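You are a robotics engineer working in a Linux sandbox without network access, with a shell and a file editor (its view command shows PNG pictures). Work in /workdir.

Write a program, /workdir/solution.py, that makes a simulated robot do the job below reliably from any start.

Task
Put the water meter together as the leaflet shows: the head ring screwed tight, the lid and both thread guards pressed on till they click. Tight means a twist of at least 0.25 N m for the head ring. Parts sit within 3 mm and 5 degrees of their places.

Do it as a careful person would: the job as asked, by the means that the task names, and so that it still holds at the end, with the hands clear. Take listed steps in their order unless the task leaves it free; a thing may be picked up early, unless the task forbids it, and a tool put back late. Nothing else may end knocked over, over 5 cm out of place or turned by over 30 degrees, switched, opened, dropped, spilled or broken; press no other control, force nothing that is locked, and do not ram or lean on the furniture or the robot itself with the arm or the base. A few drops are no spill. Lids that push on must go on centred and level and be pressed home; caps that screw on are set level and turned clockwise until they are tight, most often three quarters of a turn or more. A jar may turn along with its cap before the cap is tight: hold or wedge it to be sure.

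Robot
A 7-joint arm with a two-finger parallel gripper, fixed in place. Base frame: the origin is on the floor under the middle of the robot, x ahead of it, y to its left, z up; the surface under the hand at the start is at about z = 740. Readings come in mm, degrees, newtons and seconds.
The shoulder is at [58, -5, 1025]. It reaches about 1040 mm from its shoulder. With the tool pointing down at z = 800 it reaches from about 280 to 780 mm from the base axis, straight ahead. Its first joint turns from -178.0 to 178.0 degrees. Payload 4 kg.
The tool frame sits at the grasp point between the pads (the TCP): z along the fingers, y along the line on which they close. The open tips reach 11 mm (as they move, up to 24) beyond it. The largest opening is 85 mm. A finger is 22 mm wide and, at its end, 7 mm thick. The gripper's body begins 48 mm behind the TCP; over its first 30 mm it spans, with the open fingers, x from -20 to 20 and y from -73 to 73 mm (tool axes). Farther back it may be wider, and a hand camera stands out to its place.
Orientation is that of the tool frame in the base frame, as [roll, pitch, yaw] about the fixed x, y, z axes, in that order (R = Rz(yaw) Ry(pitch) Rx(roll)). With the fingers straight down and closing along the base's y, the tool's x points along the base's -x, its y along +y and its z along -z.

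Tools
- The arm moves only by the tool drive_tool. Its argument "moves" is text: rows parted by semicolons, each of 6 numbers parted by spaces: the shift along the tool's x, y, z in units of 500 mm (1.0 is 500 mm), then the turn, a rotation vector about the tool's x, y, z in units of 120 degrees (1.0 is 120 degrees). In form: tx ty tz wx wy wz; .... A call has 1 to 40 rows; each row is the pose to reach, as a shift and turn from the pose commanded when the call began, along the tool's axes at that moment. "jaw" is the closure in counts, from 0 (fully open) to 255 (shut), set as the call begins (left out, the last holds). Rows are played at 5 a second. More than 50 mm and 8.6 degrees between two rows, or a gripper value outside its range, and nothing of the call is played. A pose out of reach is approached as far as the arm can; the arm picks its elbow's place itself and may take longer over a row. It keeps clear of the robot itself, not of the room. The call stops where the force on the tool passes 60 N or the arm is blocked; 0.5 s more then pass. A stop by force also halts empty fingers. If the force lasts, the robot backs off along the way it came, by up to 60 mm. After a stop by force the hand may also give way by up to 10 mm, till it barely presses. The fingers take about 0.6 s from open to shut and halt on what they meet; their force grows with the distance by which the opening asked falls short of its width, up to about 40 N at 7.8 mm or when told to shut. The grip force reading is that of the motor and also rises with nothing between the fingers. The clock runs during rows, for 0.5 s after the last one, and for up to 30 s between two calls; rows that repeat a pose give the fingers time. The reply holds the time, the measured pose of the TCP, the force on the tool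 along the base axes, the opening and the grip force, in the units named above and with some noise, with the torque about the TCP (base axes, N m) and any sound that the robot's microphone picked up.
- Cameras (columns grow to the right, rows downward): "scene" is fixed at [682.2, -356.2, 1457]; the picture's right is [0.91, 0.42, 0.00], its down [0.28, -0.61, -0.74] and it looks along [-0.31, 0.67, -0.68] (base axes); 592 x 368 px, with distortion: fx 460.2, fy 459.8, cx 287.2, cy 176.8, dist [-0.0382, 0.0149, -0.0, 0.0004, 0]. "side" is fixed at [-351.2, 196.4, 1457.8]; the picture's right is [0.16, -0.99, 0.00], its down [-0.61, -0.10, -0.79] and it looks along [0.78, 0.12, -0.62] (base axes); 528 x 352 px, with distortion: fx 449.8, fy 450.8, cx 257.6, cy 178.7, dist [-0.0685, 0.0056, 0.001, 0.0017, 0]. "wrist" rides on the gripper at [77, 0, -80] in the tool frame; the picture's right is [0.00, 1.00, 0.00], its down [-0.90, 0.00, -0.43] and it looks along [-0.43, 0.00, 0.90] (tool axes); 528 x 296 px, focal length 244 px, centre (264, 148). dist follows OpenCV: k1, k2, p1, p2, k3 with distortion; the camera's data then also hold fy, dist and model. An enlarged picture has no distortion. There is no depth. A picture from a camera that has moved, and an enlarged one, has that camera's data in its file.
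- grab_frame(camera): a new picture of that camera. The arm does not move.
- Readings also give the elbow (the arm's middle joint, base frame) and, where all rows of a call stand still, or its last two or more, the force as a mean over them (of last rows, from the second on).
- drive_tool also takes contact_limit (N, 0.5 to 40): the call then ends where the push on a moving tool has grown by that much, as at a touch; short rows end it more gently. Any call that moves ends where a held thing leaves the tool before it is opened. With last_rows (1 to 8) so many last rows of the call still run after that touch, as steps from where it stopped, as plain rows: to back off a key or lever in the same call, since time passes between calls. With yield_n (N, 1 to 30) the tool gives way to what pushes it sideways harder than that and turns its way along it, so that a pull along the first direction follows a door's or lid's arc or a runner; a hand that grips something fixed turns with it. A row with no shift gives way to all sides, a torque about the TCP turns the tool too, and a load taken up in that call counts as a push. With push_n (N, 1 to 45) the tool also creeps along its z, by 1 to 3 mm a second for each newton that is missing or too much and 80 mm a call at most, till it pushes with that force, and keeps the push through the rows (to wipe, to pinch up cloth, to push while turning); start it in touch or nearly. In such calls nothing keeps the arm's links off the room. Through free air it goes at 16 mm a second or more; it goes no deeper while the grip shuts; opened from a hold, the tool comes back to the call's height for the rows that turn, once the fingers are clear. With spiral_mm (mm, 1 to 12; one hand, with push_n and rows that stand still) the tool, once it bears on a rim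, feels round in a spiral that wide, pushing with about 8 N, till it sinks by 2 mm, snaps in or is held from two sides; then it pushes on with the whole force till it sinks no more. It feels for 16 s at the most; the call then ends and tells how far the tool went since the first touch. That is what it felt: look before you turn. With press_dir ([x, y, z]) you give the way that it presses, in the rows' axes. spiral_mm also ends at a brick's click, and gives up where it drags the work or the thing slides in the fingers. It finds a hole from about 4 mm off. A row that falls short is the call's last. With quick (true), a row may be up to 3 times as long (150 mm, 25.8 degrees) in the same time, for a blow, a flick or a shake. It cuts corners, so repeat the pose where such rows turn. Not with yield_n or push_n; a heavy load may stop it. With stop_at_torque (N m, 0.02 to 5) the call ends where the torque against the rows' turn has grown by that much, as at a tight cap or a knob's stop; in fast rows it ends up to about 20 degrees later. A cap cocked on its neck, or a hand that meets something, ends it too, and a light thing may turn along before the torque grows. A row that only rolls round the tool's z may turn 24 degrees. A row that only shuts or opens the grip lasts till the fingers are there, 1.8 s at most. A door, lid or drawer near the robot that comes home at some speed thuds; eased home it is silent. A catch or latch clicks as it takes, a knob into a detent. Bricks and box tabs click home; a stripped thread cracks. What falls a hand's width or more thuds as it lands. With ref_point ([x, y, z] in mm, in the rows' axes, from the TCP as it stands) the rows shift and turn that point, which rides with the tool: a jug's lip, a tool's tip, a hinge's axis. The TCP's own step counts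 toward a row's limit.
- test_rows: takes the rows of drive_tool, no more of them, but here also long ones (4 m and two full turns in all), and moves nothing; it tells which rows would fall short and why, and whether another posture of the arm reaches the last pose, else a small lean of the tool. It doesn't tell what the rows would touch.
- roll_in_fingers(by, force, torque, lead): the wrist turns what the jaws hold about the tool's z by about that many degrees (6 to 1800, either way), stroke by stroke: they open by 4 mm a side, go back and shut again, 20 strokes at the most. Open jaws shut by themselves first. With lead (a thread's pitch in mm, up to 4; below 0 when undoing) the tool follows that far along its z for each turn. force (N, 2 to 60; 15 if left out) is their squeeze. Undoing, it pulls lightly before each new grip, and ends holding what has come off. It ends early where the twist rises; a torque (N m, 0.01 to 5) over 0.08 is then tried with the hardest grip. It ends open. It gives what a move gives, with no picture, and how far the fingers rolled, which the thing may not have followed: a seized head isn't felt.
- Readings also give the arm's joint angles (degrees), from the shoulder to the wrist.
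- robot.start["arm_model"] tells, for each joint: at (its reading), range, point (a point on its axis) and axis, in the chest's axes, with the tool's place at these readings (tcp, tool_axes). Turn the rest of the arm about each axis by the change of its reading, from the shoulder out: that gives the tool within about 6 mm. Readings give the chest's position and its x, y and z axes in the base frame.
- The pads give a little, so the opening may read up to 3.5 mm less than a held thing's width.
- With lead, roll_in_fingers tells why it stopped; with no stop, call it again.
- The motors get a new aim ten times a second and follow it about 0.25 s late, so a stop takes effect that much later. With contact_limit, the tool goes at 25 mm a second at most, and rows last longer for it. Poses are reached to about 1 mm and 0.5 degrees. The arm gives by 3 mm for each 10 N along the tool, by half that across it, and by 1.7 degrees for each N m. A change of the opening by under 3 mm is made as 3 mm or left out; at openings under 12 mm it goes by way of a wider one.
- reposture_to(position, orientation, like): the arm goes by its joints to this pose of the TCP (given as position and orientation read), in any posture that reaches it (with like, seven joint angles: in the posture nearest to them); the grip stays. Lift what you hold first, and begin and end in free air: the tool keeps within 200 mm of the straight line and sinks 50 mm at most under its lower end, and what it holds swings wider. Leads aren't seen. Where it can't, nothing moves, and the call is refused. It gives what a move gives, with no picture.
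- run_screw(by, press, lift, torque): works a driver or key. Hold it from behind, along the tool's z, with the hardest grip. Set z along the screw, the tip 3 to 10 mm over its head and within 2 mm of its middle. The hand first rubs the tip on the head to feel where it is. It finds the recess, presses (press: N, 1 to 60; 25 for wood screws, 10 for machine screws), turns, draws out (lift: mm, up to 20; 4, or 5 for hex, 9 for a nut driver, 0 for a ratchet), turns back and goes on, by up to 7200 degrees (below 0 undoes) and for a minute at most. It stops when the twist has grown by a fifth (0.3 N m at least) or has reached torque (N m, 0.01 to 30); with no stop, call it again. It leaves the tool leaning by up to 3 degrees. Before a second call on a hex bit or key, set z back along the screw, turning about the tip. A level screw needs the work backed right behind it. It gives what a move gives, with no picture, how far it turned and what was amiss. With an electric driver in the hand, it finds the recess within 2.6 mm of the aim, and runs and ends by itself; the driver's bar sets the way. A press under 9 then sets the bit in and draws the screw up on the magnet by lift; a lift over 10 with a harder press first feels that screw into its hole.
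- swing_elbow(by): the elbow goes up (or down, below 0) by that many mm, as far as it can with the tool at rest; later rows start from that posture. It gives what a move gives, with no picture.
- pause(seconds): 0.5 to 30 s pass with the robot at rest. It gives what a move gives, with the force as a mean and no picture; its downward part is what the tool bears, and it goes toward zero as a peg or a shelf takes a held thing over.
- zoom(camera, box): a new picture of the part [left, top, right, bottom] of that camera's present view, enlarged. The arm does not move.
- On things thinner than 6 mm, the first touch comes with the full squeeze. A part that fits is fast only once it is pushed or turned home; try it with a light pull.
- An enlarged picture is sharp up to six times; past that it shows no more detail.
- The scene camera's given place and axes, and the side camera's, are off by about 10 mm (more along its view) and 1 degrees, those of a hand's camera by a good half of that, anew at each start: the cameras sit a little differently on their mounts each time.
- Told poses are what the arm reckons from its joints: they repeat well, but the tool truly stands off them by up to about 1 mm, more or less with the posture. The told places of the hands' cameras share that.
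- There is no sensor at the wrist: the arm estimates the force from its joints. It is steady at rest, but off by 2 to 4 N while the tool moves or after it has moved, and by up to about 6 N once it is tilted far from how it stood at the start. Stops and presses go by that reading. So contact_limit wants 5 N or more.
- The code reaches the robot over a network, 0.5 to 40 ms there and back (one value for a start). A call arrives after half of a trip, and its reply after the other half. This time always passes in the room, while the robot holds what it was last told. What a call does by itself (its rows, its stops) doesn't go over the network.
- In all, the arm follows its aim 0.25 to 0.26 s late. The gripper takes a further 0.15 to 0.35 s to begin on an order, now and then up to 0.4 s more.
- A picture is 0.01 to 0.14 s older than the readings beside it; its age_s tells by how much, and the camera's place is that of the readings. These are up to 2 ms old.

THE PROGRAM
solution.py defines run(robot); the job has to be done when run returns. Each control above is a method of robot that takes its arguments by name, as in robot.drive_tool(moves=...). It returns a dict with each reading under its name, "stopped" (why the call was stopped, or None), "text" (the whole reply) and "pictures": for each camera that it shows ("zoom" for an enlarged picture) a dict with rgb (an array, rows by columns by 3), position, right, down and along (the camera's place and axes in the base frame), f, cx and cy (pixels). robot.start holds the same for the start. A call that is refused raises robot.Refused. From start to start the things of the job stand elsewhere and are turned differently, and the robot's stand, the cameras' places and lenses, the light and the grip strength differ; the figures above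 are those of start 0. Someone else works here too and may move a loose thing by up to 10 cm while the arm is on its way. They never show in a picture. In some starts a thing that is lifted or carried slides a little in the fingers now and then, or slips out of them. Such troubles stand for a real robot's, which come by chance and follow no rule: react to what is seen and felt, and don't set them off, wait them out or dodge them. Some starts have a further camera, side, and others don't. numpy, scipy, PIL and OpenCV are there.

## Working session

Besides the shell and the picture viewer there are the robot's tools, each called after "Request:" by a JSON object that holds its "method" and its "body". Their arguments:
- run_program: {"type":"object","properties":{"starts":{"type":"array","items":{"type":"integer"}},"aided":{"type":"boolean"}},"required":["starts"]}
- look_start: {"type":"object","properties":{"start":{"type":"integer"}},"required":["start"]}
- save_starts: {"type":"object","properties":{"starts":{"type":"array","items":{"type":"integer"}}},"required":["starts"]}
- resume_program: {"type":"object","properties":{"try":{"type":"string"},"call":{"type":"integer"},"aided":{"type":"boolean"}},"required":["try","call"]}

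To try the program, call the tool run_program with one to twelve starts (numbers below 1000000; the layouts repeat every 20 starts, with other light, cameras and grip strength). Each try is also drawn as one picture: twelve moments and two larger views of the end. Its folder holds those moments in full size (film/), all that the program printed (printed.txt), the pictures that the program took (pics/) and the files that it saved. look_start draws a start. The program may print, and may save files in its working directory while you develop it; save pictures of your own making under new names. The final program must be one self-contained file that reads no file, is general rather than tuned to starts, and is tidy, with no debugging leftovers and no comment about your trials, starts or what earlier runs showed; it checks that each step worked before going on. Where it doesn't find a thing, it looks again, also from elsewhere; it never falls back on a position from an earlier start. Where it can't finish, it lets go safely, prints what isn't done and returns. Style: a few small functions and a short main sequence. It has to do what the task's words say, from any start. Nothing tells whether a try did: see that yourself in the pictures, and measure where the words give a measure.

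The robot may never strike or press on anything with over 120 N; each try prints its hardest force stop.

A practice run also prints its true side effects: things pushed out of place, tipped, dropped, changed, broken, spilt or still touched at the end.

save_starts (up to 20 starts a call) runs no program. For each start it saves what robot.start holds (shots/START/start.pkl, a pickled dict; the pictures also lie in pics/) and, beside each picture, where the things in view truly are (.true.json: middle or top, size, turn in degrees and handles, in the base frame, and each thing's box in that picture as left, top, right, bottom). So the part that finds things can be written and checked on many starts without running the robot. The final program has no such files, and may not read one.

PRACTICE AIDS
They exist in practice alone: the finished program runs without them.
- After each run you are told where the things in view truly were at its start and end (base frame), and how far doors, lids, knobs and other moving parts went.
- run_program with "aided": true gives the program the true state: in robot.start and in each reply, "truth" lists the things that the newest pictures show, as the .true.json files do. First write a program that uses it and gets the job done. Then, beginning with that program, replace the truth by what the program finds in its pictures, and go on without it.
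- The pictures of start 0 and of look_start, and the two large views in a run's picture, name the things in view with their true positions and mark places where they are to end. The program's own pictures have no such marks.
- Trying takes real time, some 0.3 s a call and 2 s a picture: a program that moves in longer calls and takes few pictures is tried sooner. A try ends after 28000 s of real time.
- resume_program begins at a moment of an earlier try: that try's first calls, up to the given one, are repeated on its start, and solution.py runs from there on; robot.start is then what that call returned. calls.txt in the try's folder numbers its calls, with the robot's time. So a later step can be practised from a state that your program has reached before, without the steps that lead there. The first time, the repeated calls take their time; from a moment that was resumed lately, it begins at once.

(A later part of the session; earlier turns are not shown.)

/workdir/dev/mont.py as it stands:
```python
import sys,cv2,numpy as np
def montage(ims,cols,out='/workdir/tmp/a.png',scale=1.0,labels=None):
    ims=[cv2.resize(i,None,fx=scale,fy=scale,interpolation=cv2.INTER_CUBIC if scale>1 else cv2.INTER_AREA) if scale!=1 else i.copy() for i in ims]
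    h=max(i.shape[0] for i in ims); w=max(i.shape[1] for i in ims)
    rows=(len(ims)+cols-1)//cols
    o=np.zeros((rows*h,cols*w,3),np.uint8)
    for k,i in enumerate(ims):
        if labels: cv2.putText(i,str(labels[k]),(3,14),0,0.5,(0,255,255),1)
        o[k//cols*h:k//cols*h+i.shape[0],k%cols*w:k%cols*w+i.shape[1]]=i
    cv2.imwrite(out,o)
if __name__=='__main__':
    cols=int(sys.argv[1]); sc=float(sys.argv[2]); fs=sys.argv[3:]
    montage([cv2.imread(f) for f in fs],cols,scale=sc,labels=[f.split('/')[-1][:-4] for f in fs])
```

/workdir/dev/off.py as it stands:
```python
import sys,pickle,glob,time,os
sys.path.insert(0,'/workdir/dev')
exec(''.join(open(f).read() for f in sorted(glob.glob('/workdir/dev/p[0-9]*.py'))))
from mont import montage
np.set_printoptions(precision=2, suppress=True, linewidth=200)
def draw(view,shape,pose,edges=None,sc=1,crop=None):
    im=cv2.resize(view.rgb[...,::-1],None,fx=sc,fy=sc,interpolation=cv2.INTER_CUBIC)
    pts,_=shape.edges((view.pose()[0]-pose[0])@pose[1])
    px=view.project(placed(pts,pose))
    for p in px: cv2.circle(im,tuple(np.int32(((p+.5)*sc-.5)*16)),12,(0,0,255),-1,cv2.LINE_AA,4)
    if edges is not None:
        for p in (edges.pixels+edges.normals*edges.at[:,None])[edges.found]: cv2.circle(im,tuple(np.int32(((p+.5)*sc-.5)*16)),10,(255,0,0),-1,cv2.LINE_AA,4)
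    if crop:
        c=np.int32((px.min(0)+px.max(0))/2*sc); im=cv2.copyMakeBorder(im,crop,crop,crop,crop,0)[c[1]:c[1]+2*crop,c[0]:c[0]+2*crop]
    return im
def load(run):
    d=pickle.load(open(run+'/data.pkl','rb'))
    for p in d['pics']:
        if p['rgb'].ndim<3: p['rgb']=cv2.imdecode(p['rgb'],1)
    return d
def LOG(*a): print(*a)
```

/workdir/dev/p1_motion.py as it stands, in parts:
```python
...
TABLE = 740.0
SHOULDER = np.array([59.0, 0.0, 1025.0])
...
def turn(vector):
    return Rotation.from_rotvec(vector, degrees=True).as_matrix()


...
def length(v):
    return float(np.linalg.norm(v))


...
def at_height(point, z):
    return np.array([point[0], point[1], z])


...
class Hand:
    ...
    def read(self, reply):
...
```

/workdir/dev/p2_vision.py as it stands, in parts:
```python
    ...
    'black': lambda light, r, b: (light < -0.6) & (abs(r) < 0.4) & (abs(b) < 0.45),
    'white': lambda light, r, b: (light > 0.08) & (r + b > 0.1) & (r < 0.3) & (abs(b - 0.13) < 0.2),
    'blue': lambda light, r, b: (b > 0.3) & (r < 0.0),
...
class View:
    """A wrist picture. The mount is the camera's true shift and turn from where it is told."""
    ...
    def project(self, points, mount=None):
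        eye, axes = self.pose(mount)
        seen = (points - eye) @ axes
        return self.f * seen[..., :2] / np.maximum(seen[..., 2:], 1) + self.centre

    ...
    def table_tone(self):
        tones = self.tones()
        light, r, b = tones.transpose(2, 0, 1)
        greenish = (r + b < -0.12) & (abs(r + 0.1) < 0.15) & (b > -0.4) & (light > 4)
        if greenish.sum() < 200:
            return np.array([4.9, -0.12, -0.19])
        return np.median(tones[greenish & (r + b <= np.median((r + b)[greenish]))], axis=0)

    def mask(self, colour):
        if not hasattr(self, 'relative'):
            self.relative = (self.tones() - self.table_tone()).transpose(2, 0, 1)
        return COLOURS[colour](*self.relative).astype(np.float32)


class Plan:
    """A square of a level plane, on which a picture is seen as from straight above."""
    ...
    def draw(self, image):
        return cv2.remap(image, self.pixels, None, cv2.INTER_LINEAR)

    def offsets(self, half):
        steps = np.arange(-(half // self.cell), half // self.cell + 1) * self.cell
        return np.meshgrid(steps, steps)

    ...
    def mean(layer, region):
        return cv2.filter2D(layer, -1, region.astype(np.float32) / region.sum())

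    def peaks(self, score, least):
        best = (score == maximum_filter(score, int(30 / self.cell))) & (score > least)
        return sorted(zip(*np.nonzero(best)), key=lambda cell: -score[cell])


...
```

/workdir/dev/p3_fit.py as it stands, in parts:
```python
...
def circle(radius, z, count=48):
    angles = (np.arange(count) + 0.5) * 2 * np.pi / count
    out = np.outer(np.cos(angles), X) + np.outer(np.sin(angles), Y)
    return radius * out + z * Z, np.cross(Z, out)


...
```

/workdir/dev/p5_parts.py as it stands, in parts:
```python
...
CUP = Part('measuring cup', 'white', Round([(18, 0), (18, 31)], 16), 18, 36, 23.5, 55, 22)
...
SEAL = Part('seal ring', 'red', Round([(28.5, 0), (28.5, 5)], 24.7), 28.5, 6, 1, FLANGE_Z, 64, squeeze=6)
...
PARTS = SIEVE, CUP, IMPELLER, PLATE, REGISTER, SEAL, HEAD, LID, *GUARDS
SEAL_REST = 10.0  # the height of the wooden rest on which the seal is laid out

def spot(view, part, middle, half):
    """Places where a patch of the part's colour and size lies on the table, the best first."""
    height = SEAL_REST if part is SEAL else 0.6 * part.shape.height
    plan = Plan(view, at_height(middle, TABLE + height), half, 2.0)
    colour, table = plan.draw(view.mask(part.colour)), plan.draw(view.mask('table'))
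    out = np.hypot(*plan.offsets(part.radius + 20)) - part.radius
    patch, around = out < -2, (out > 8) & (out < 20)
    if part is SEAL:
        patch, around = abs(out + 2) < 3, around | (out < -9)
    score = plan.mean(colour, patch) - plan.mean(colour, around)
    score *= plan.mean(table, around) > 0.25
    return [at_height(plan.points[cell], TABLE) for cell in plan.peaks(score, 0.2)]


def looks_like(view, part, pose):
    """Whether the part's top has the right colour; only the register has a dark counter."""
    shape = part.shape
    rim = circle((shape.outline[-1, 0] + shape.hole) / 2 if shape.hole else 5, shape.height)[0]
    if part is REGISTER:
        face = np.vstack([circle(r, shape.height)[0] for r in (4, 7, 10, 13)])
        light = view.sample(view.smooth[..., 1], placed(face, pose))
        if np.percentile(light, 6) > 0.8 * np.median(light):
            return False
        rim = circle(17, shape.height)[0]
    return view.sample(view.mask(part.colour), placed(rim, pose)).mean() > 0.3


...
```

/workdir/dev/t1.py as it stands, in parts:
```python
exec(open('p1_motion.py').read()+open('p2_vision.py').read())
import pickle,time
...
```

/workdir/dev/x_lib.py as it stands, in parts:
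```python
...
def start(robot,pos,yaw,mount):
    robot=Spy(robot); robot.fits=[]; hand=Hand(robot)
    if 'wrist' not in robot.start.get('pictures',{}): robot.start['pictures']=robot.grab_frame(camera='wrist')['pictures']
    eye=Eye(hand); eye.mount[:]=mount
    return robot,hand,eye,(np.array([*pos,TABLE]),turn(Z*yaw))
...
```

View /workdir/tmp/a.png

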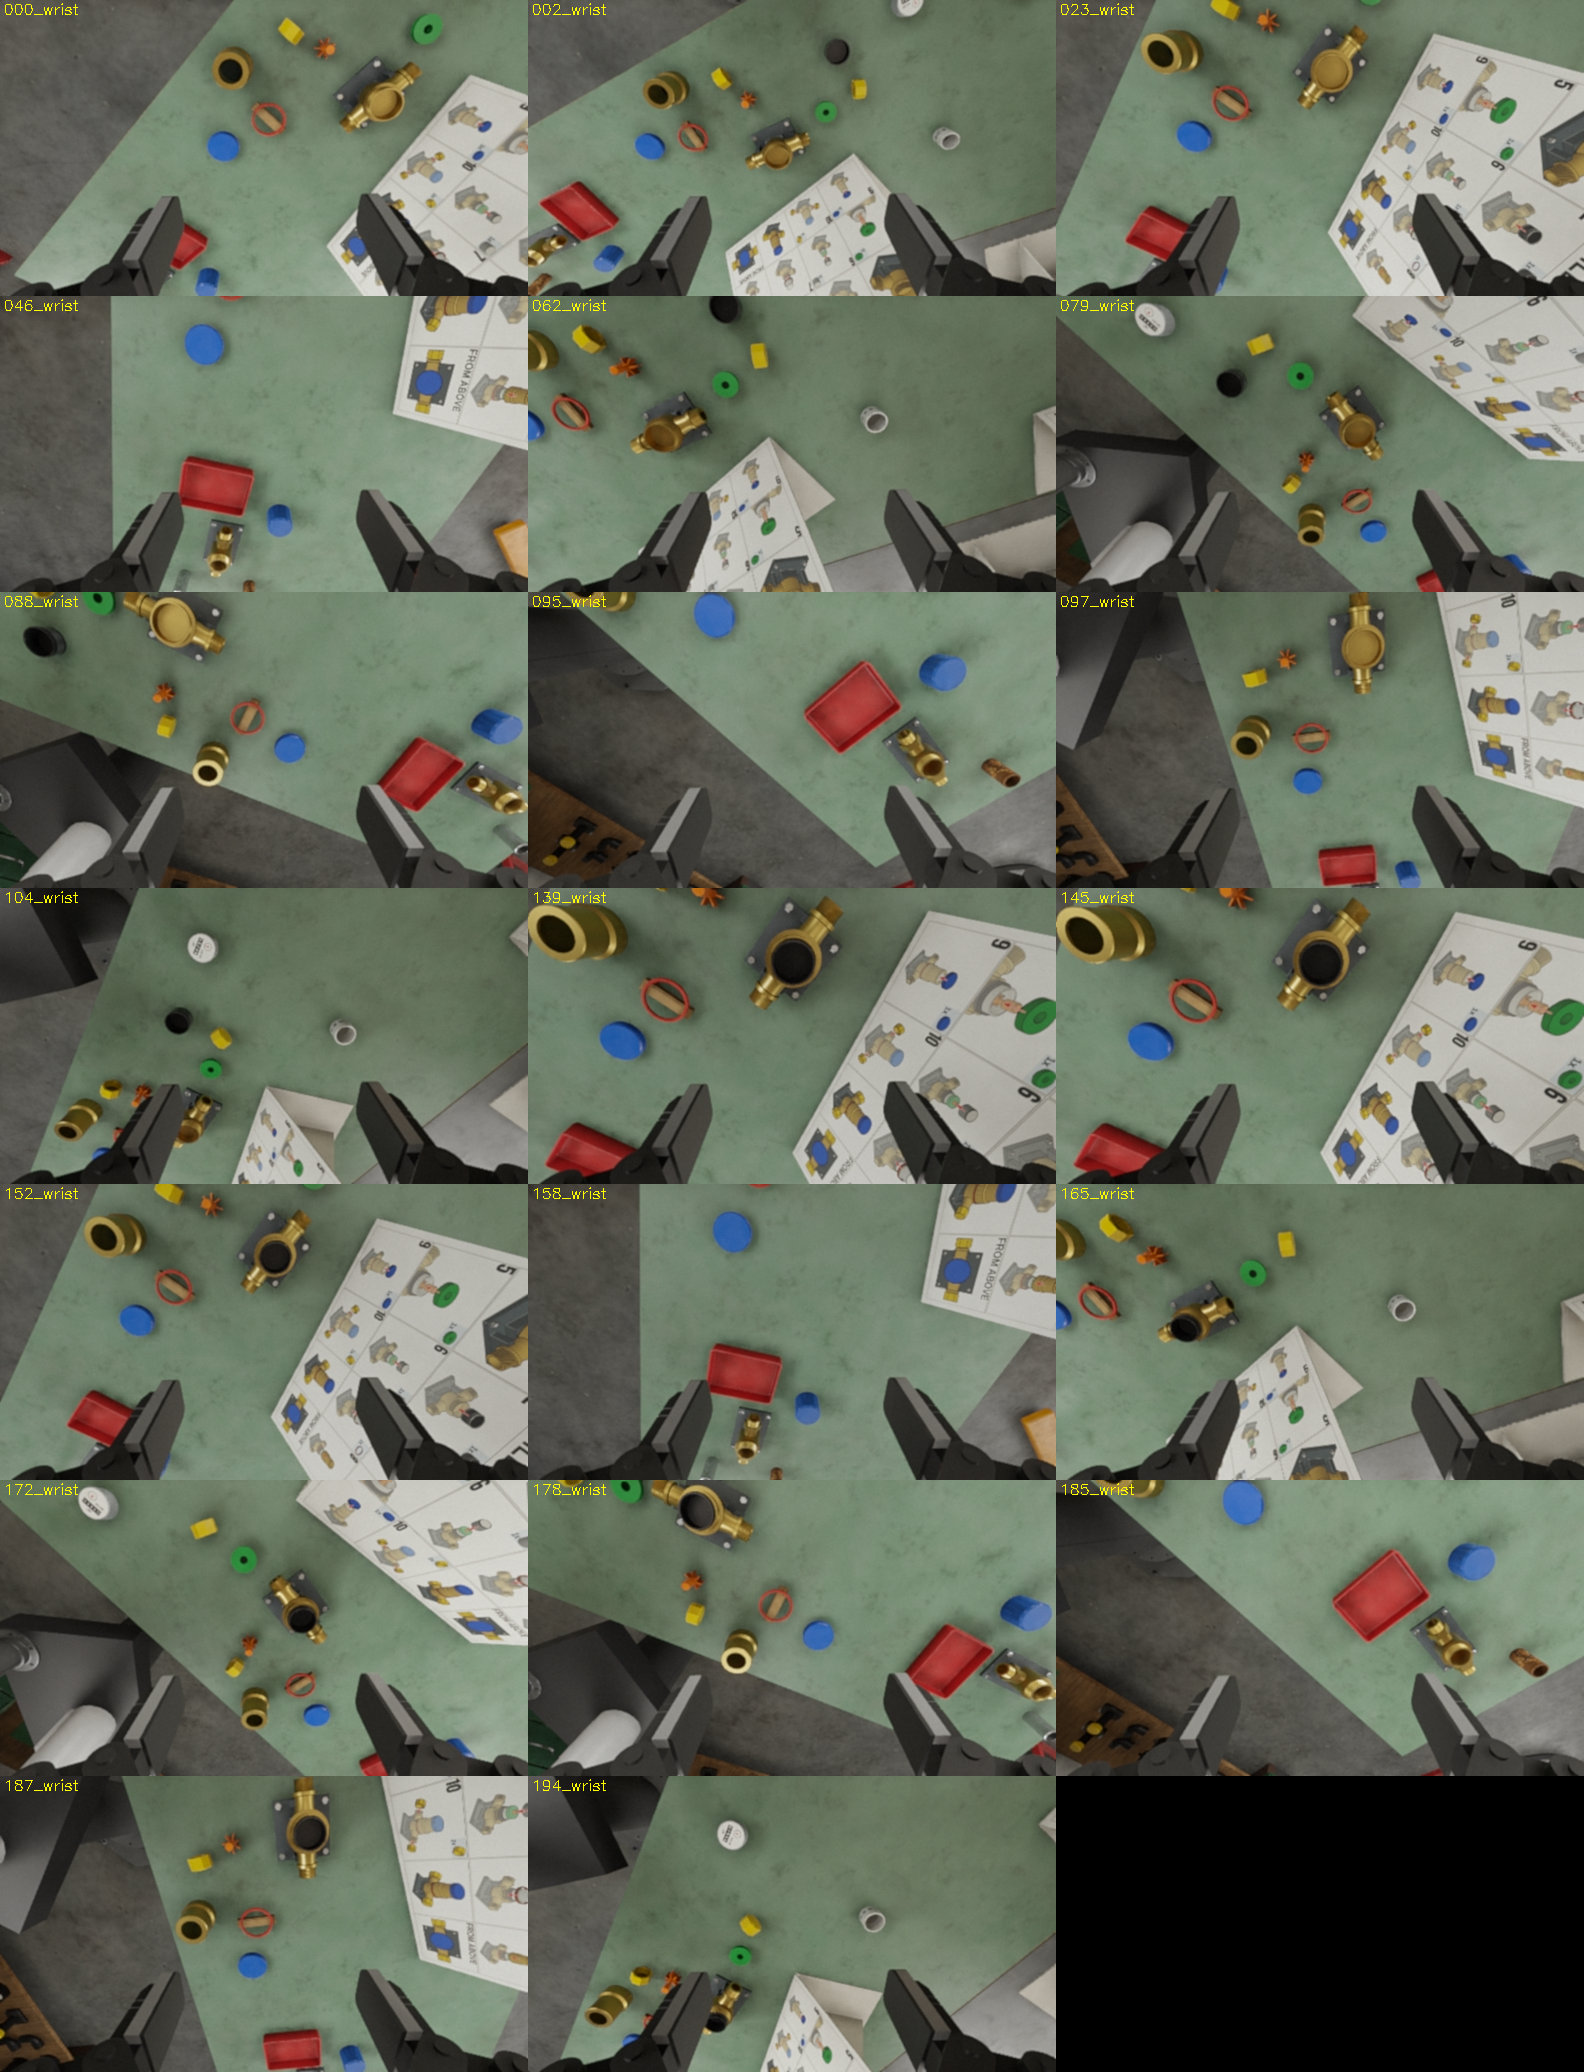

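```bash
cd /workdir; grep -E 'measuring cup' runs/020_start0/log.txt | grep see# | cut -c1-200 | awk '{print}' | grep -E '\[3[12][0-9]\.' ; cat > dev/t6.py <<'E'
from off import *
d=load('/workdir/runs/020_start0')
W=[p for p in d['pics'] if p['f']<260]
print(len(W))
for p in W[:10]:
    v=View(p,d['mount'])
    print(p['n'],[np.round(q[:2]) for q in spot(v,CUP,d['housing'][0],500)][:8])
E
cd dev; python3 t6.py
```

```text
see#23 NO measuring cup measure_loose<scan<survey [794.64 311.95 740.09] d [6.5  9.28 0.09] rot [-0. -0. -0.] tilt 0.0 sup 0.11 col True ('T', [326.0, 639.0, 755.0], 0)
see#24 NO measuring cup measure_loose<scan<survey [450.94 481.68 743.64] d [ 8.8  -3.    3.64] rot [-0.  0.  0.] tilt 0.0 sup 0.19 col True ('T', [326.0, 639.0, 755.0], 0)
see#25 NO measuring cup measure_loose<scan<survey [ 867.93 -180.24  739.94] d [ 1.79 -4.91 -0.06] rot [-0. -0. -0.] tilt 0.0 sup 0.09 col False ('T', [326.0, 639.0, 755.0], 0)
see#26 NO measuring cup measure_loose<scan<survey [709.5  337.66 740.16] d [-2.65 -5.01  0.16] rot [ 0. -0.  0.] tilt 0.0 sup 0.17 col True ('T', [326.0, 639.0, 755.0], 0)
see#44 NO measuring cup measure_loose<scan<survey [783.38 307.39 741.38] d [-2.76  2.72  1.38] rot [-0.  0.  0.] tilt 0.0 sup 0.19 col True ('T', [326.0, 639.0, 755.0], 0)
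see#45 NO measuring cup measure_loose<scan<survey [709.49 353.55 746.23] d [5.35 6.88 6.23] rot [ 0. -0.  0.] tilt 0.0 sup 0.1 col True ('T', [326.0, 639.0, 755.0], 0)
see#46 NO measuring cup measure_loose<scan<survey [830.65 354.79 744.54] d [0.5  8.12 4.54] rot [ 0.  0. -0.] tilt 0.0 sup 0.15 col True ('T', [326.0, 639.0, 755.0], 0)
see#47 NO measuring cup measure_loose<scan<survey [950.17 416.29 737.71] d [-1.97  9.62 -2.29] rot [-0. -0. -0.] tilt 0.0 sup 0.03 col False ('T', [326.0, 639.0, 755.0], 0)
see#57 NO measuring cup measure_loose<scan<survey [712.15 100.67 740.  ] d [-0. -0.  0.] rot [ 0. -0.  0.] tilt 0.0 sup 0.0 col False ('T', [326.0, 639.0, 755.0], 0)
see#58 NO measuring cup measure_loose<scan<survey [962.19  77.88 740.06] d [10.04  5.2   0.06] rot [-0. -0.  0.] tilt 0.0 sup 0.03 col False ('T', [326.0, 639.0, 755.0], 0)
see#59 NO measuring cup measure_loose<scan<survey [496.9  619.97 740.2 ] d [ -9.24 -10.7    0.2 ] rot [-0. -0.  0.] tilt 0.0 sup 0.09 col True ('T', [326.0, 639.0, 755.0], 0)
see#60 NO measuring cup measure_loose<scan<survey [445.54 486.19 739.09] d [ 9.39 -2.48 -0.91] rot [ 0.  0. -0.] tilt 0.0 sup 0.16 col True ('T', [326.0, 639.0, 755.0], 0)
see#72 NO measuring cup measure_loose<scan<survey [149.05 444.14 739.08] d [ 2.91  3.47 -0.92] rot [-0.  0.  0.] tilt 0.0 sup 0.28 col True ('T', [326.0, 639.0, 755.0], 0)
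see#73 NO measuring cup measure_loose<scan<survey [304.57 172.81 739.96] d [ 6.42  8.14 -0.04] rot [-0. -0. -0.] tilt 0.0 sup 0.03 col False ('T', [326.0, 639.0, 755.0], 0)
see#74 NO measuring cup measure_loose<scan<survey [442.92 488.64 740.28] d [ 0.78 -0.03  0.28] rot [-0.  0. -0.] tilt 0.0 sup 0.16 col True ('T', [326.0, 639.0, 755.0], 0)
see#75 NO measuring cup measure_loose<scan<survey [872.01 313.01 736.6 ] d [ 9.86  2.34 -3.4 ] rot [-0. -0.  0.] tilt 0.0 sup 0.16 col False ('T', [326.0, 639.0, 755.0], 0)
see#81 NO measuring cup measure_loose<scan<survey [440.52  38.57 740.  ] d [ 0.38 -0.1   0.  ] rot [ 0. -0. -0.] tilt 0.0 sup 0.03 col False ('T', [326.0, 639.0, 755.0], 0)
see#82 NO measuring cup measure_loose<scan<survey [ 715.24 -178.58  739.9 ] d [-2.91 -3.25 -0.1 ] rot [-0.  0. -0.] tilt 0.0 sup 0.14 col True ('T', [326.0, 639.0, 755.0], 0)
see#83 NO measuring cup measure_loose<scan<survey [685.08 -63.97 739.55] d [ 4.93  1.36 -0.45] rot [ 0. -0. -0.] tilt 0.0 sup 0.17 col True ('T', [326.0, 639.0, 755.0], 0)
see#84 NO measuring cup measure_loose<scan<survey [938.65 -17.87 740.02] d [-13.5   -6.54   0.02] rot [0. 0. 0.] tilt 0.0 sup 0.03 col False ('T', [326.0, 639.0, 755.0], 0)
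see#89 NO measuring cup measure_loose<scan<survey [786.93 309.08 736.29] d [-3.21  4.41 -3.71] rot [ 0. -0. -0.] tilt 0.0 sup 0.15 col True ('T', [326.0, 639.0, 755.0], 0)
see#90 NO measuring cup measure_loose<scan<survey [509.59 450.16 740.02] d [-10.55   5.49   0.02] rot [ 0. -0. -0.] tilt 0.0 sup 0.22 col True ('T', [326.0, 639.0, 755.0], 0)
see#91 NO measuring cup measure_loose<scan<survey [721.46 338.16 726.39] d [  9.31  -4.51 -13.61] rot [-0. -0. -0.] tilt 0.0 sup 0.2 col True ('T', [326.0, 639.0, 755.0], 0)
see#92 NO measuring cup measure_loose<scan<survey [623.98 383.51 738.27] d [-4.16 -3.16 -1.73] rot [-0. -0. -0.] tilt 0.0 sup 0.16 col True ('T', [326.0, 639.0, 755.0], 0)
see#95 NO measuring cup measure_loose<scan<survey [143.87 443.89 730.54] d [-0.27  5.22 -9.46] rot [ 0. -0. -0.] tilt 0.0 sup 0.3 col True ('T', [326.0, 639.0, 755.0], 0)
see#96 NO measuring cup measure_loose<scan<survey [141.96 446.74 738.  ] d [-4.19  8.07 -2.  ] rot [-0. -0. -0.] tilt 0.0 sup 0.28 col True ('T', [326.0, 639.0, 755.0], 0)
see#97 NO measuring cup measure_loose<scan<survey [142.39 445.84 734.76] d [-5.75  7.17 -5.24] rot [-0. -0. -0.] tilt 0.0 sup 0.27 col True ('T', [326.0, 639.0, 755.0], 0)
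see#98 NO measuring cup measure_loose<scan<survey [142.03 449.19 739.21] d [-0.12  8.51 -0.79] rot [ 0.  0. -0.] tilt 0.0 sup 0.34 col True ('T', [326.0, 639.0, 755.0], 0)
see#125 NO measuring cup measure_loose<scan<survey<recover [793.92 302.71 737.75] d [ 3.77  0.04 -2.25] rot [-0.  0.  0.] tilt 0.0 sup 0.11 col True ('T', [326.0, 639.0, 755.0], 0)
see#126 NO measuring cup measure_loose<scan<survey<recover [451.13 481.67 739.9 ] d [ 6.99 -1.   -0.1 ] rot [-0.  0.  0.] tilt 0.0 sup 0.16 col True ('T', [326.0, 639.0, 755.0], 0)
see#127 NO measuring cup measure_loose<scan<survey<recover [858.43 327.2  740.23] d [10.29  8.52  0.23] rot [-0.  0. -0.] tilt 0.0 sup 0.09 col True ('T', [326.0, 639.0, 755.0], 0)
see#128 NO measuring cup measure_loose<scan<survey<recover [711.61 335.69 738.73] d [ 1.47 -6.98 -1.27] rot [-0. -0.  0.] tilt 0.0 sup 0.21 col True ('T', [326.0, 639.0, 755.0], 0)
see#131 NO measuring cup measure_loose<scan<survey<recover [806.18 307.57 737.8 ] d [14.04  2.9  -2.2 ] rot [ 0. -0. -0.] tilt 0.0 sup 0.12 col False ('T', [326.0, 639.0, 755.0], 0)
see#132 NO measuring cup measure_loose<scan<survey<recover [450.26 472.3  745.25] d [  8.12 -10.38   5.25] rot [ 0. -0.  0.] tilt 0.0 sup 0.16 col True ('T', [326.0, 639.0, 755.0], 0)
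see#133 NO measuring cup measure_loose<scan<survey<recover [856.75 328.48 739.96] d [10.61  7.81 -0.04] rot [0. 0. 0.] tilt 0.0 sup 0.13 col True ('T', [326.0, 639.0, 755.0], 0)
see#134 NO measuring cup measure_loose<scan<survey<recover [711.87 336.77 740.43] d [-0.28 -5.9   0.43] rot [-0. -0. -0.] tilt 0.0 sup 0.19 col True ('T', [326.0, 639.0, 755.0], 0)
see#137 NO measuring cup measure_loose<scan<survey<recover [795.36 308.44 739.9 ] d [ 7.21  5.76 -0.1 ] rot [ 0. -0.  0.] tilt 0.0 sup 0.15 col True ('T', [326.0, 639.0, 755.0], 0)
see#138 NO measuring cup measure_loose<scan<survey<recover [ 863.76 -176.21  740.11] d [-0.39 -0.88  0.11] rot [ 0. -0. -0.] tilt 0.0 sup 0.1 col False ('T', [326.0, 639.0, 755.0], 0)
see#139 NO measuring cup measure_loose<scan<survey<recover [450.65 480.59 744.95] d [ 8.5  -4.08  4.95] rot [ 0. -0. -0.] tilt 0.0 sup 0.22 col True ('T', [326.0, 639.0, 755.0], 0)
see#140 NO measuring cup measure_loose<scan<survey<recover [715.23 339.16 739.75] d [ 3.08 -3.51 -0.25] rot [-0.  0. -0.] tilt 0.0 sup 0.2 col True ('T', [326.0, 639.0, 755.0], 0)
see#143 NO measuring cup measure_loose<scan<survey<recover [782.62 307.13 742.82] d [-5.53  0.46  2.82] rot [-0. -0.  0.] tilt 0.0 sup 0.19 col True ('T', [326.0, 639.0, 755.0], 0)
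see#144 NO measuring cup measure_loose<scan<survey<recover [711.64 356.44 740.05] d [7.5  9.77 0.05] rot [ 0. -0. -0.] tilt 0.0 sup 0.1 col True ('T', [326.0, 639.0, 755.0], 0)
see#145 NO measuring cup measure_loose<scan<survey<recover [829.25 353.73 746.16] d [-0.9   7.06  6.16] rot [-0. -0. -0.] tilt 0.0 sup 0.19 col True ('T', [326.0, 639.0, 755.0], 0)
see#146 NO measuring cup measure_loose<scan<survey<recover [747.11 317.03 740.07] d [2.96 0.36 0.07] rot [-0. -0.  0.] tilt 0.0 sup 0.16 col True ('T', [326.0, 639.0, 755.0], 0)
see#149 NO measuring cup measure_loose<scan<survey<recover [717.88  98.45 740.06] d [ 3.73 -2.22  0.06] rot [ 0.  0. -0.] tilt 0.0 sup 0.02 col False ('T', [326.0, 639.0, 755.0], 0)
see#150 NO measuring cup measure_loose<scan<survey<recover [495.7  620.23 740.28] d [-10.44 -10.44   0.28] rot [ 0. -0. -0.] tilt 0.0 sup 0.16 col True ('T', [326.0, 639.0, 755.0], 0)
see#151 NO measuring cup measure_loose<scan<survey<recover [938.43  60.37 739.98] d [-13.72  -8.3   -0.02] rot [ 0. -0. -0.] tilt 0.0 sup 0.02 col False ('T', [326.0, 639.0, 755.0], 0)
see#152 NO measuring cup measure_loose<scan<survey<recover [442.07 477.43 746.19] d [ 5.92 -9.25  6.19] rot [ 0. -0.  0.] tilt 0.0 sup 0.24 col True ('T', [326.0, 639.0, 755.0], 0)
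see#155 NO measuring cup measure_loose<scan<survey<recover [150.   440.12 740.01] d [ 3.86 -2.55  0.01] rot [0. 0. 0.] tilt 0.0 sup 0.28 col True ('T', [326.0, 639.0, 755.0], 0)
see#156 NO measuring cup measure_loose<scan<survey<recover [302.75 174.57 739.98] d [ 4.61  7.9  -0.02] rot [-0. -0.  0.] tilt 0.0 sup 0.03 col False ('T', [326.0, 639.0, 755.0], 0)
see#157 NO measuring cup measure_loose<scan<survey<recover [444.3  490.43 740.56] d [2.15 1.76 0.56] rot [-0. -0. -0.] tilt 0.0 sup 0.22 col True ('T', [326.0, 639.0, 755.0], 0)
see#158 NO measuring cup measure_loose<scan<survey<recover [863.47 309.06 739.94] d [-2.68 -1.61 -0.06] rot [ 0. -0.  0.] tilt 0.0 sup 0.17 col False ('T', [326.0, 639.0, 755.0], 0)
see#161 NO measuring cup measure_loose<scan<survey<recover [ 722.77 -175.01  740.87] d [8.62 0.32 0.87] rot [0. 0. 0.] tilt 0.0 sup 0.17 col False ('T', [326.0, 639.0, 755.0], 0)
see#162 NO measuring cup measure_loose<scan<survey<recover [435.99  42.67 739.96] d [ 3.84  2.   -0.04] rot [ 0. -0.  0.] tilt 0.0 sup 0.03 col False ('T', [326.0, 639.0, 755.0], 0)
see#163 NO measuring cup measure_loose<scan<survey<recover [461.83  16.61 739.96] d [ 3.69  7.94 -0.04] rot [-0. -0. -0.] tilt 0.0 sup 0.03 col False ('T', [326.0, 639.0, 755.0], 0)
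see#164 NO measuring cup measure_loose<scan<survey<recover [464.15  44.67 740.  ] d [0. 0. 0.] rot [0. 0. 0.] tilt 0.0 sup 0.0 col False ('T', [326.0, 639.0, 755.0], 0)
see#169 NO measuring cup measure_loose<scan<survey<recover [798.88 309.05 739.48] d [ 6.73  4.38 -0.52] rot [-0. -0. -0.] tilt 0.0 sup 0.17 col True ('T', [326.0, 639.0, 755.0], 0)
see#170 NO measuring cup measure_loose<scan<survey<recover [508.48 449.66 740.02] d [-9.66  4.99  0.02] rot [0. 0. 0.] tilt 0.0 sup 0.19 col True ('T', [326.0, 639.0, 755.0], 0)
see#171 NO measuring cup measure_loose<scan<survey<recover [712.78 339.05 743.44] d [ 0.64 -3.62  3.44] rot [-0. -0. -0.] tilt 0.0 sup 0.14 col True ('T', [326.0, 639.0, 755.0], 0)
see#172 NO measuring cup measure_loose<scan<survey<recover [836.28 333.92 740.16] d [-9.87  9.24  0.16] rot [ 0. -0.  0.] tilt 0.0 sup 0.1 col True ('T', [326.0, 639.0, 755.0], 0)
see#175 NO measuring cup measure_loose<scan<survey<recover [140.96 450.78 740.04] d [-9.19 10.11  0.04] rot [-0. -0.  0.] tilt 0.0 sup 0.27 col True ('T', [326.0, 639.0, 755.0], 0)
see#176 NO measuring cup measure_loose<scan<survey<recover [622.35 207.08 739.98] d [-1.79  8.41 -0.02] rot [-0.  0.  0.] tilt 0.0 sup 0.15 col False ('T', [326.0, 639.0, 755.0], 0)
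see#177 NO measuring cup measure_loose<scan<survey<recover [663.67 669.81 740.1 ] d [ 1.52 -2.86  0.1 ] rot [-0. -0.  0.] tilt 0.0 sup 0.14 col False ('T', [326.0, 639.0, 755.0], 0)
see#178 NO measuring cup measure_loose<scan<survey<recover [544.16  12.3  740.17] d [-1.99 -2.37  0.17] rot [-0.  0. -0.] tilt 0.0 sup 0.04 col False ('T', [326.0, 639.0, 755.0], 0)
19
2 [array([ 952., -121.]), array([150., 447.]), array([ 606., -113.]), array([786., 303.]), array([536., 809.]), array([ 814., -121.]), array([324., 625.]), array([ 758., -149.])]
18 [array([788., 303.]), array([442., 485.]), array([ 866., -175.]), array([712., 343.]), array([844., 325.]), array([626., 387.]), array([536., 433.]), array([ 844., -147.])]
40 [array([786., 305.]), array([704., 347.]), array([830., 347.]), array([952., 407.]), array([744., 317.]), array([950., 327.]), array([950., 329.]), array([950., 331.])]
55 [array([712., 101.]), array([952.,  73.]), array([506., 631.]), array([436., 489.]), array([542., 701.]), array([520., 747.]), array([562., 785.]), array([566., 419.])]
71 [array([146., 441.]), array([298., 165.]), array([442., 489.]), array([862., 311.]), array([638., 193.]), array([788., 303.]), array([716., 351.]), array([952.,  13.])]
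80 [array([440.,  39.]), array([ 718., -175.]), array([680., -65.]), array([952., -11.])]
86 []
88 [array([790., 305.]), array([520., 445.]), array([712., 343.]), array([628., 387.]), array([846., 325.]), array([916., 349.]), array([952.,  13.]), array([876., -51.])]
94 [array([144., 439.]), array([146., 439.]), array([148., 439.]), array([142., 441.]), array([144., 441.]), array([146., 441.]), array([148., 441.]), array([624., 203.])]
124 [array([790., 303.]), array([444., 483.]), array([848., 319.]), array([710., 343.]), array([538., 433.]), array([626., 387.]), array([510., 447.]), array([454., 539.])]
```

```bash
cd /workdir/dev; cat > t6.py <<'E'
from off import *
d=load('/workdir/runs/020_start0')
W=[p for p in d['pics'] if p['f']<260]
ims=[]
for p in [W[0],W[3],W[8],W[4]]:
    v=View(p,d['mount']); v.mask('white'); l,r,b=v.relative
    print(v.table_tone())
    ims.append(p['rgb'][...,::-1].copy())
    ims.append(np.uint8(np.clip(np.dstack([128+200*l,128+400*(r+b),128+400*(r-b)]),0,255))[...,[1,1,1]].copy())
    ims.append(np.uint8(np.dstack([v.mask('white'),v.mask('table'),v.mask('black')])*255))
montage(ims,3)
E
python3 t6.py
```

```text
[ 4.8  -0.14 -0.21]
[ 4.76 -0.14 -0.22]
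[ 4.74 -0.14 -0.22]
[ 4.76 -0.15 -0.21]
```

View /workdir/tmp/a.png

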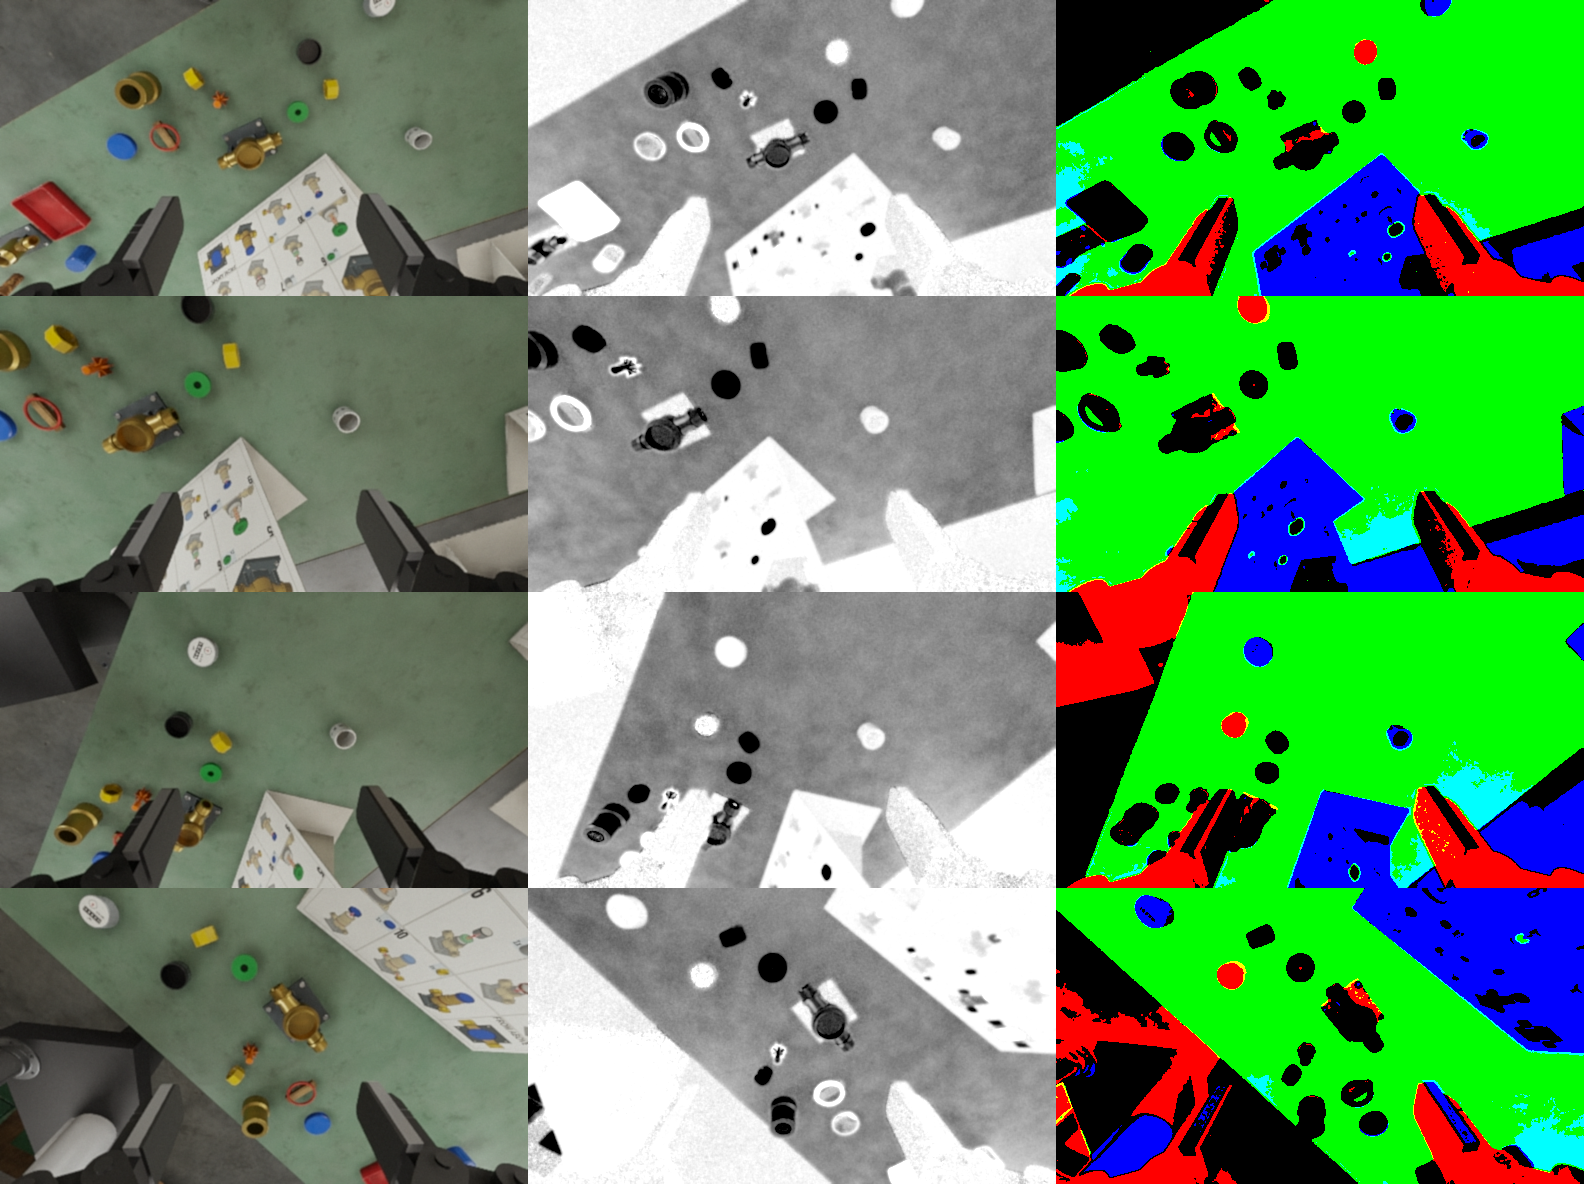

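```bash
cd /workdir/dev; python3 - <<'E'
import re
s=open('p2_vision.py').read()
s=s.replace("""    'white': lambda light, r, b: (light > 0.08) & (r + b > 0.1) & (r < 0.3) & (abs(b - 0.13) < 0.2),""",
"""    'white': lambda light, r, b: (light > -0.55) & (r + b > 0.18) & (r > 0) & (r < 0.3) & (abs(b - 0.2) < 0.17),""")
open('p2_vision.py','w').write(s)
s=open('p5_parts.py').read()
a=s.index('def spot('); b=s.index('def looks_like')
s=s[:a]+'''def spot(view, part, middle, half):
    """Places where a patch of the part's colour and size lies on the table, the best first."""
    height = SEAL_REST if part is SEAL else 0.55 * part.shape.height
    plan = Plan(view, at_height(middle, TABLE + height), half, 2.0)
    colour, table = plan.draw(view.mask(part.colour)), plan.draw(view.mask('table'))
    out = np.hypot(*plan.offsets(part.radius + 22)) - part.radius
    patch, around = out < -1, (out > 8) & (out < 22)
    if part is SEAL:
        patch, around = abs(out + 2) < 3, around | (out < -9)
    score = (plan.mean(colour, patch) - 2 * plan.mean(colour, around)) * np.minimum(plan.mean(table, around), 0.6)
    score = cv2.GaussianBlur(score / 0.6, (0, 0), 1.5)
    return [(score[cell], at_height(plan.points[cell], TABLE)) for cell in plan.peaks(score, 0.15)]


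'''+s[b:]
open('p5_parts.py','w').write(s)
E
cat > t7.py <<'E'
from off import *
import json
S=[]
for k in range(20):
    st=pickle.load(open(f'/workdir/shots/{k}/start.pkl','rb'))
    T=json.load(open(f'/workdir/shots/{k}/pics/000_scene.true.json'))['things']+json.load(open(f'/workdir/shots/{k}/pics/000_wrist.true.json'))['things']
    S.append((f's{k}',View(st['pictures']['wrist'],np.zeros(6)),T))
for run in sys.argv[1:]:
    d=load(glob.glob(f'/workdir/runs/{run}*')[0])
    for p in [p for p in d['pics'] if p['f']<260][:9]: S.append((f"{run}#{p['n']}",View(p,d.get('mount',np.zeros(6))),d['truth']))
for part in PARTS[:-1]:
    good=[];bad=[];miss=[]
    for name,v,T in S:
        mid=np.mean([t['centre'] for t in T if t['name']!='leaflet'],0)
        P=[np.array(t['centre']) for t in T if t['name']==part.name]
        others=[np.array(t['centre']) for t in T]
        C=spot(v,part,mid,420)
        for p in {tuple(p) for p in P}:
            px=v.project(np.array(p))
            if not(20<px[0]<508 and 20<px[1]<185): continue
            c=[s for s,q in C if length((q-p)[:2])<25]
            (good if c else miss).append(c[0] if c else name)
        bad+=[s for s,q in C if all(length((q-p)[:2])>25 for p in P)]
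    print(part.name,len(good),'low',np.sort(good)[:5],'miss',miss,'bad',len(bad),np.sort(bad)[::-1][[0,2,5,10,20] if len(bad)>20 else slice(5)])
E
python3 t7.py 020 009_start20 009_start21
```

```text
sieve basket 18 low [0.67 0.83 0.88 0.89 0.89] miss [] bad 178 [0.71 0.66 0.6  0.5  0.42]
measuring cup 14 low [0.48 0.6  0.68 0.7  0.74] miss [] bad 285 [0.97 0.97 0.94 0.85 0.68]
impeller 22 low [0.53 0.58 0.61 0.65 0.65] miss ['s8'] bad 30 [0.75 0.43 0.36 0.28 0.23]
bearing plate 16 low [0.89 0.92 0.93 0.93 0.94] miss [] bad 2 [0.89 0.25]
dial register 13 low [0.81 0.89 0.9  0.91 0.91] miss [] bad 283 [0.94 0.93 0.88 0.83 0.71]
seal ring 30 low [0.54 0.58 0.6  0.63 0.65] miss [] bad 2 [0.78 0.16]
head ring 19 low [0.55 0.56 0.57 0.59 0.6 ] miss [] bad 142 [0.87 0.82 0.79 0.69 0.56]
dial lid 16 low [0.95 0.95 0.97 0.97 0.97] miss [] bad 12 [0.96 0.94 0.44 0.33 0.32]
thread guard 47 low [0.29 0.35 0.59 0.6  0.66] miss [] bad 71 [0.77 0.58 0.49 0.42 0.38]
```

```bash
cd /workdir/dev; cat > t8.py <<'E'
exec(open('t7.py').read().split('for part in PARTS')[0])
ims=[];lab=[]
for part in PARTS[:-1]:
    for name,v,T in S:
        mid=np.mean([t['centre'] for t in T if t['name']!='leaflet'],0)
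        others=[np.array(t['centre']) for t in T]
        for s,q in spot(v,part,mid,420):
            if s>0.4 and all(length((q-p)[:2])>25 for p in others):
                c=np.int32(v.project(q+0.55*part.shape.height*Z)); im=cv2.copyMakeBorder(v.rgb[...,::-1],50,50,50,50,0)[c[1]:c[1]+100,c[0]:c[0]+100]
                if im.shape[:2]==(100,100): ims.append(im.copy()); lab.append(f'{part.name[:4]}{s:.1f}')
print(len(ims)); montage(ims[::2][:98],14,labels=lab[::2])
E
python3 t8.py 020 009_start20 009_start21
```

```text
159
```

View /workdir/tmp/a.png

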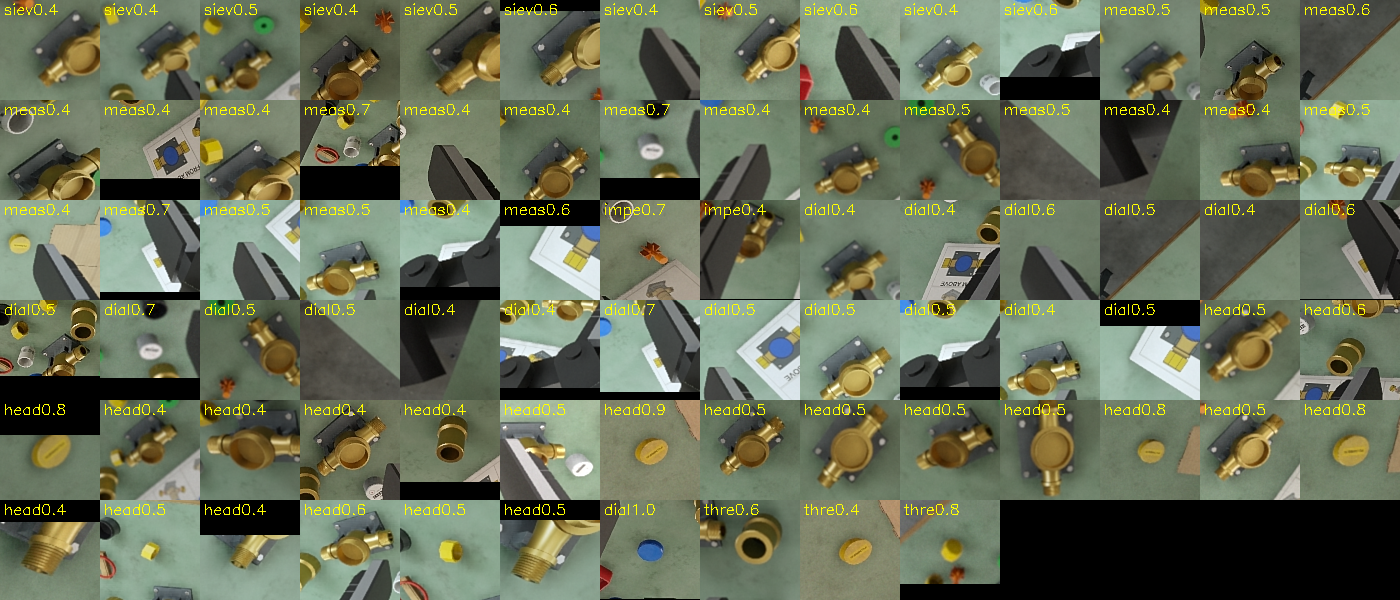

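```bash
cd /workdir/dev; cat > t9.py <<'E'
from off import *
import json
im=np.full((700,1200,3),255,np.uint8)
rows=[]
for k in range(20):
    T={}
    for f in glob.glob(f'/workdir/shots/{k}/pics/*.true.json'):
        for t in json.load(open(f))['things']: T[(t['name'],tuple(t['centre']))]=t
    L=[t for t in T.values() if t['name']=='leaflet'][0]
    c=np.array(L['centre']); ax=turn(Z*L['yaw']); 
    if ax[:,1]@(c-SHOULDER)<0: ax=ax@turn(180*Z)
    e=c-ax[:,1]*L['size'][1]/2
    out=[]
    for t in T.values():
        if t['name']=='leaflet': continue
        q=(np.array(t['centre'])-e)@ax
        cv2.circle(im,(int(600+q[0]),int(250-q[1])),4,(0,0,255),-1)
        dist=np.hypot(max(abs(q[0])-210,0),max(-q[1],0))
        if dist<90: out.append(f"{t['name'][:6]}({q[0]:.0f},{q[1]:.0f})")
    s=(SHOULDER-e)@ax
    cv2.putText(im,str(k),(int(600+s[0]),int(min(690,250-s[1]*.6))),0,.4,(255,0,0))
    print(k,len(T)-1,L['size'],'sh',np.round(s[:2]),*out)
cv2.rectangle(im,(390,57),(810,250),(0,0,0)); cv2.imwrite('/workdir/tmp/a.png',im)
E
python3 t9.py
```

```text
0 10 [420.0, 193.0, 265.0] sh [-315. -594.]Traceback (most recent call last):
  File "/workdir/dev/t9.py", line 9, in <module>
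    L=[t for t in T.values() if t['name']=='leaflet'][0]
      ~~~~~~~~~~~~~~~~~~~~~~~~~~~~~~~~~~~~~~~~~~~~~~~^^^
IndexError: list index out of range
```

View /workdir/tmp/a.png

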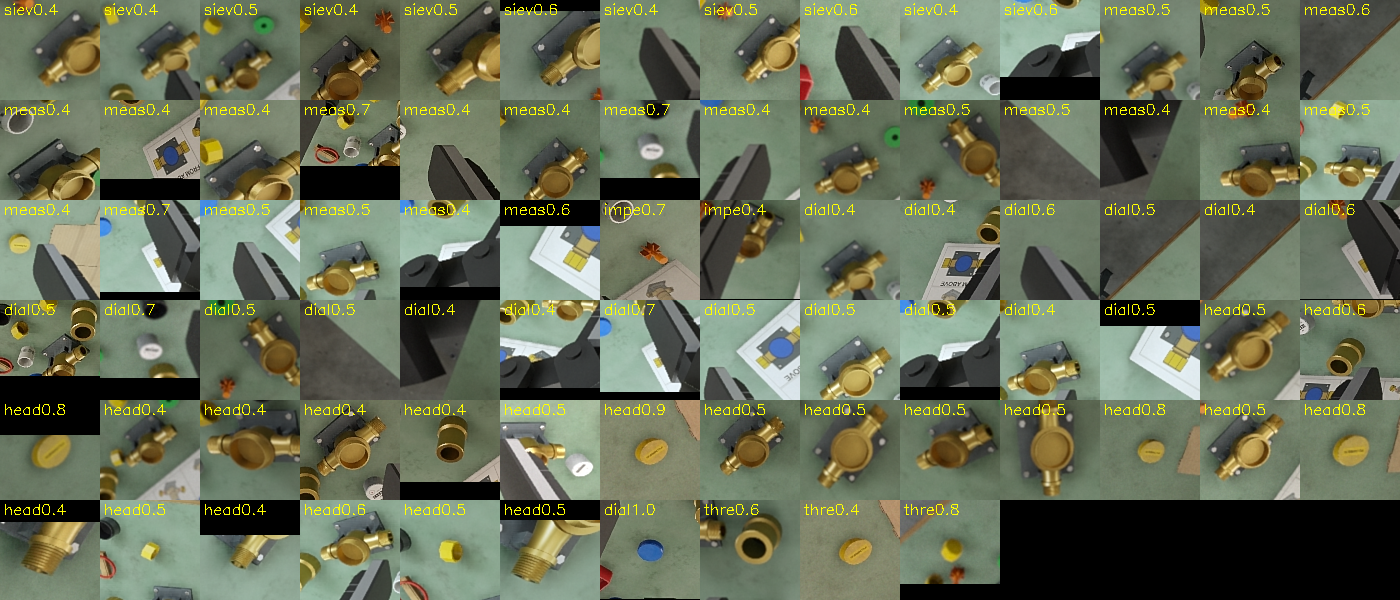

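```bash
cd /workdir/dev; sed -i "s/    L=\[t for t in T.values() if t\['name'\]=='leaflet'\]\[0\]/    L=[t for t in T.values() if t['name']=='leaflet']\n    if not L: print(k,'no leaflet',{t['name'] for t in T.values()}-{p.name for p in PARTS}); continue\n    L=L[0]/" t9.py; python3 t9.py; cd ..; python3 dev/mont.py 4 0.66 shots/{0..19}/pics/000_scene.png
```

```text
0 10 [420.0, 193.0, 265.0] sh [-315. -594.]
1 no leaflet set()
2 no leaflet set()
3 no leaflet set()
4 no leaflet {'seal tin', 'brown mailer right inner wall'}
5 no leaflet {'seal tin'}
6 no leaflet set()
7 no leaflet set()
8 no leaflet set()
9 no leaflet set()
10 no leaflet {'scrap tray'}
11 no leaflet set()
12 no leaflet set()
13 no leaflet set()
14 no leaflet {'seal tin', 'brown mailer right inner wall'}
15 no leaflet set()
16 no leaflet {'scrap tray'}
17 no leaflet set()
18 no leaflet {'seal tin'}
19 no leaflet {'scrap tray'}
```

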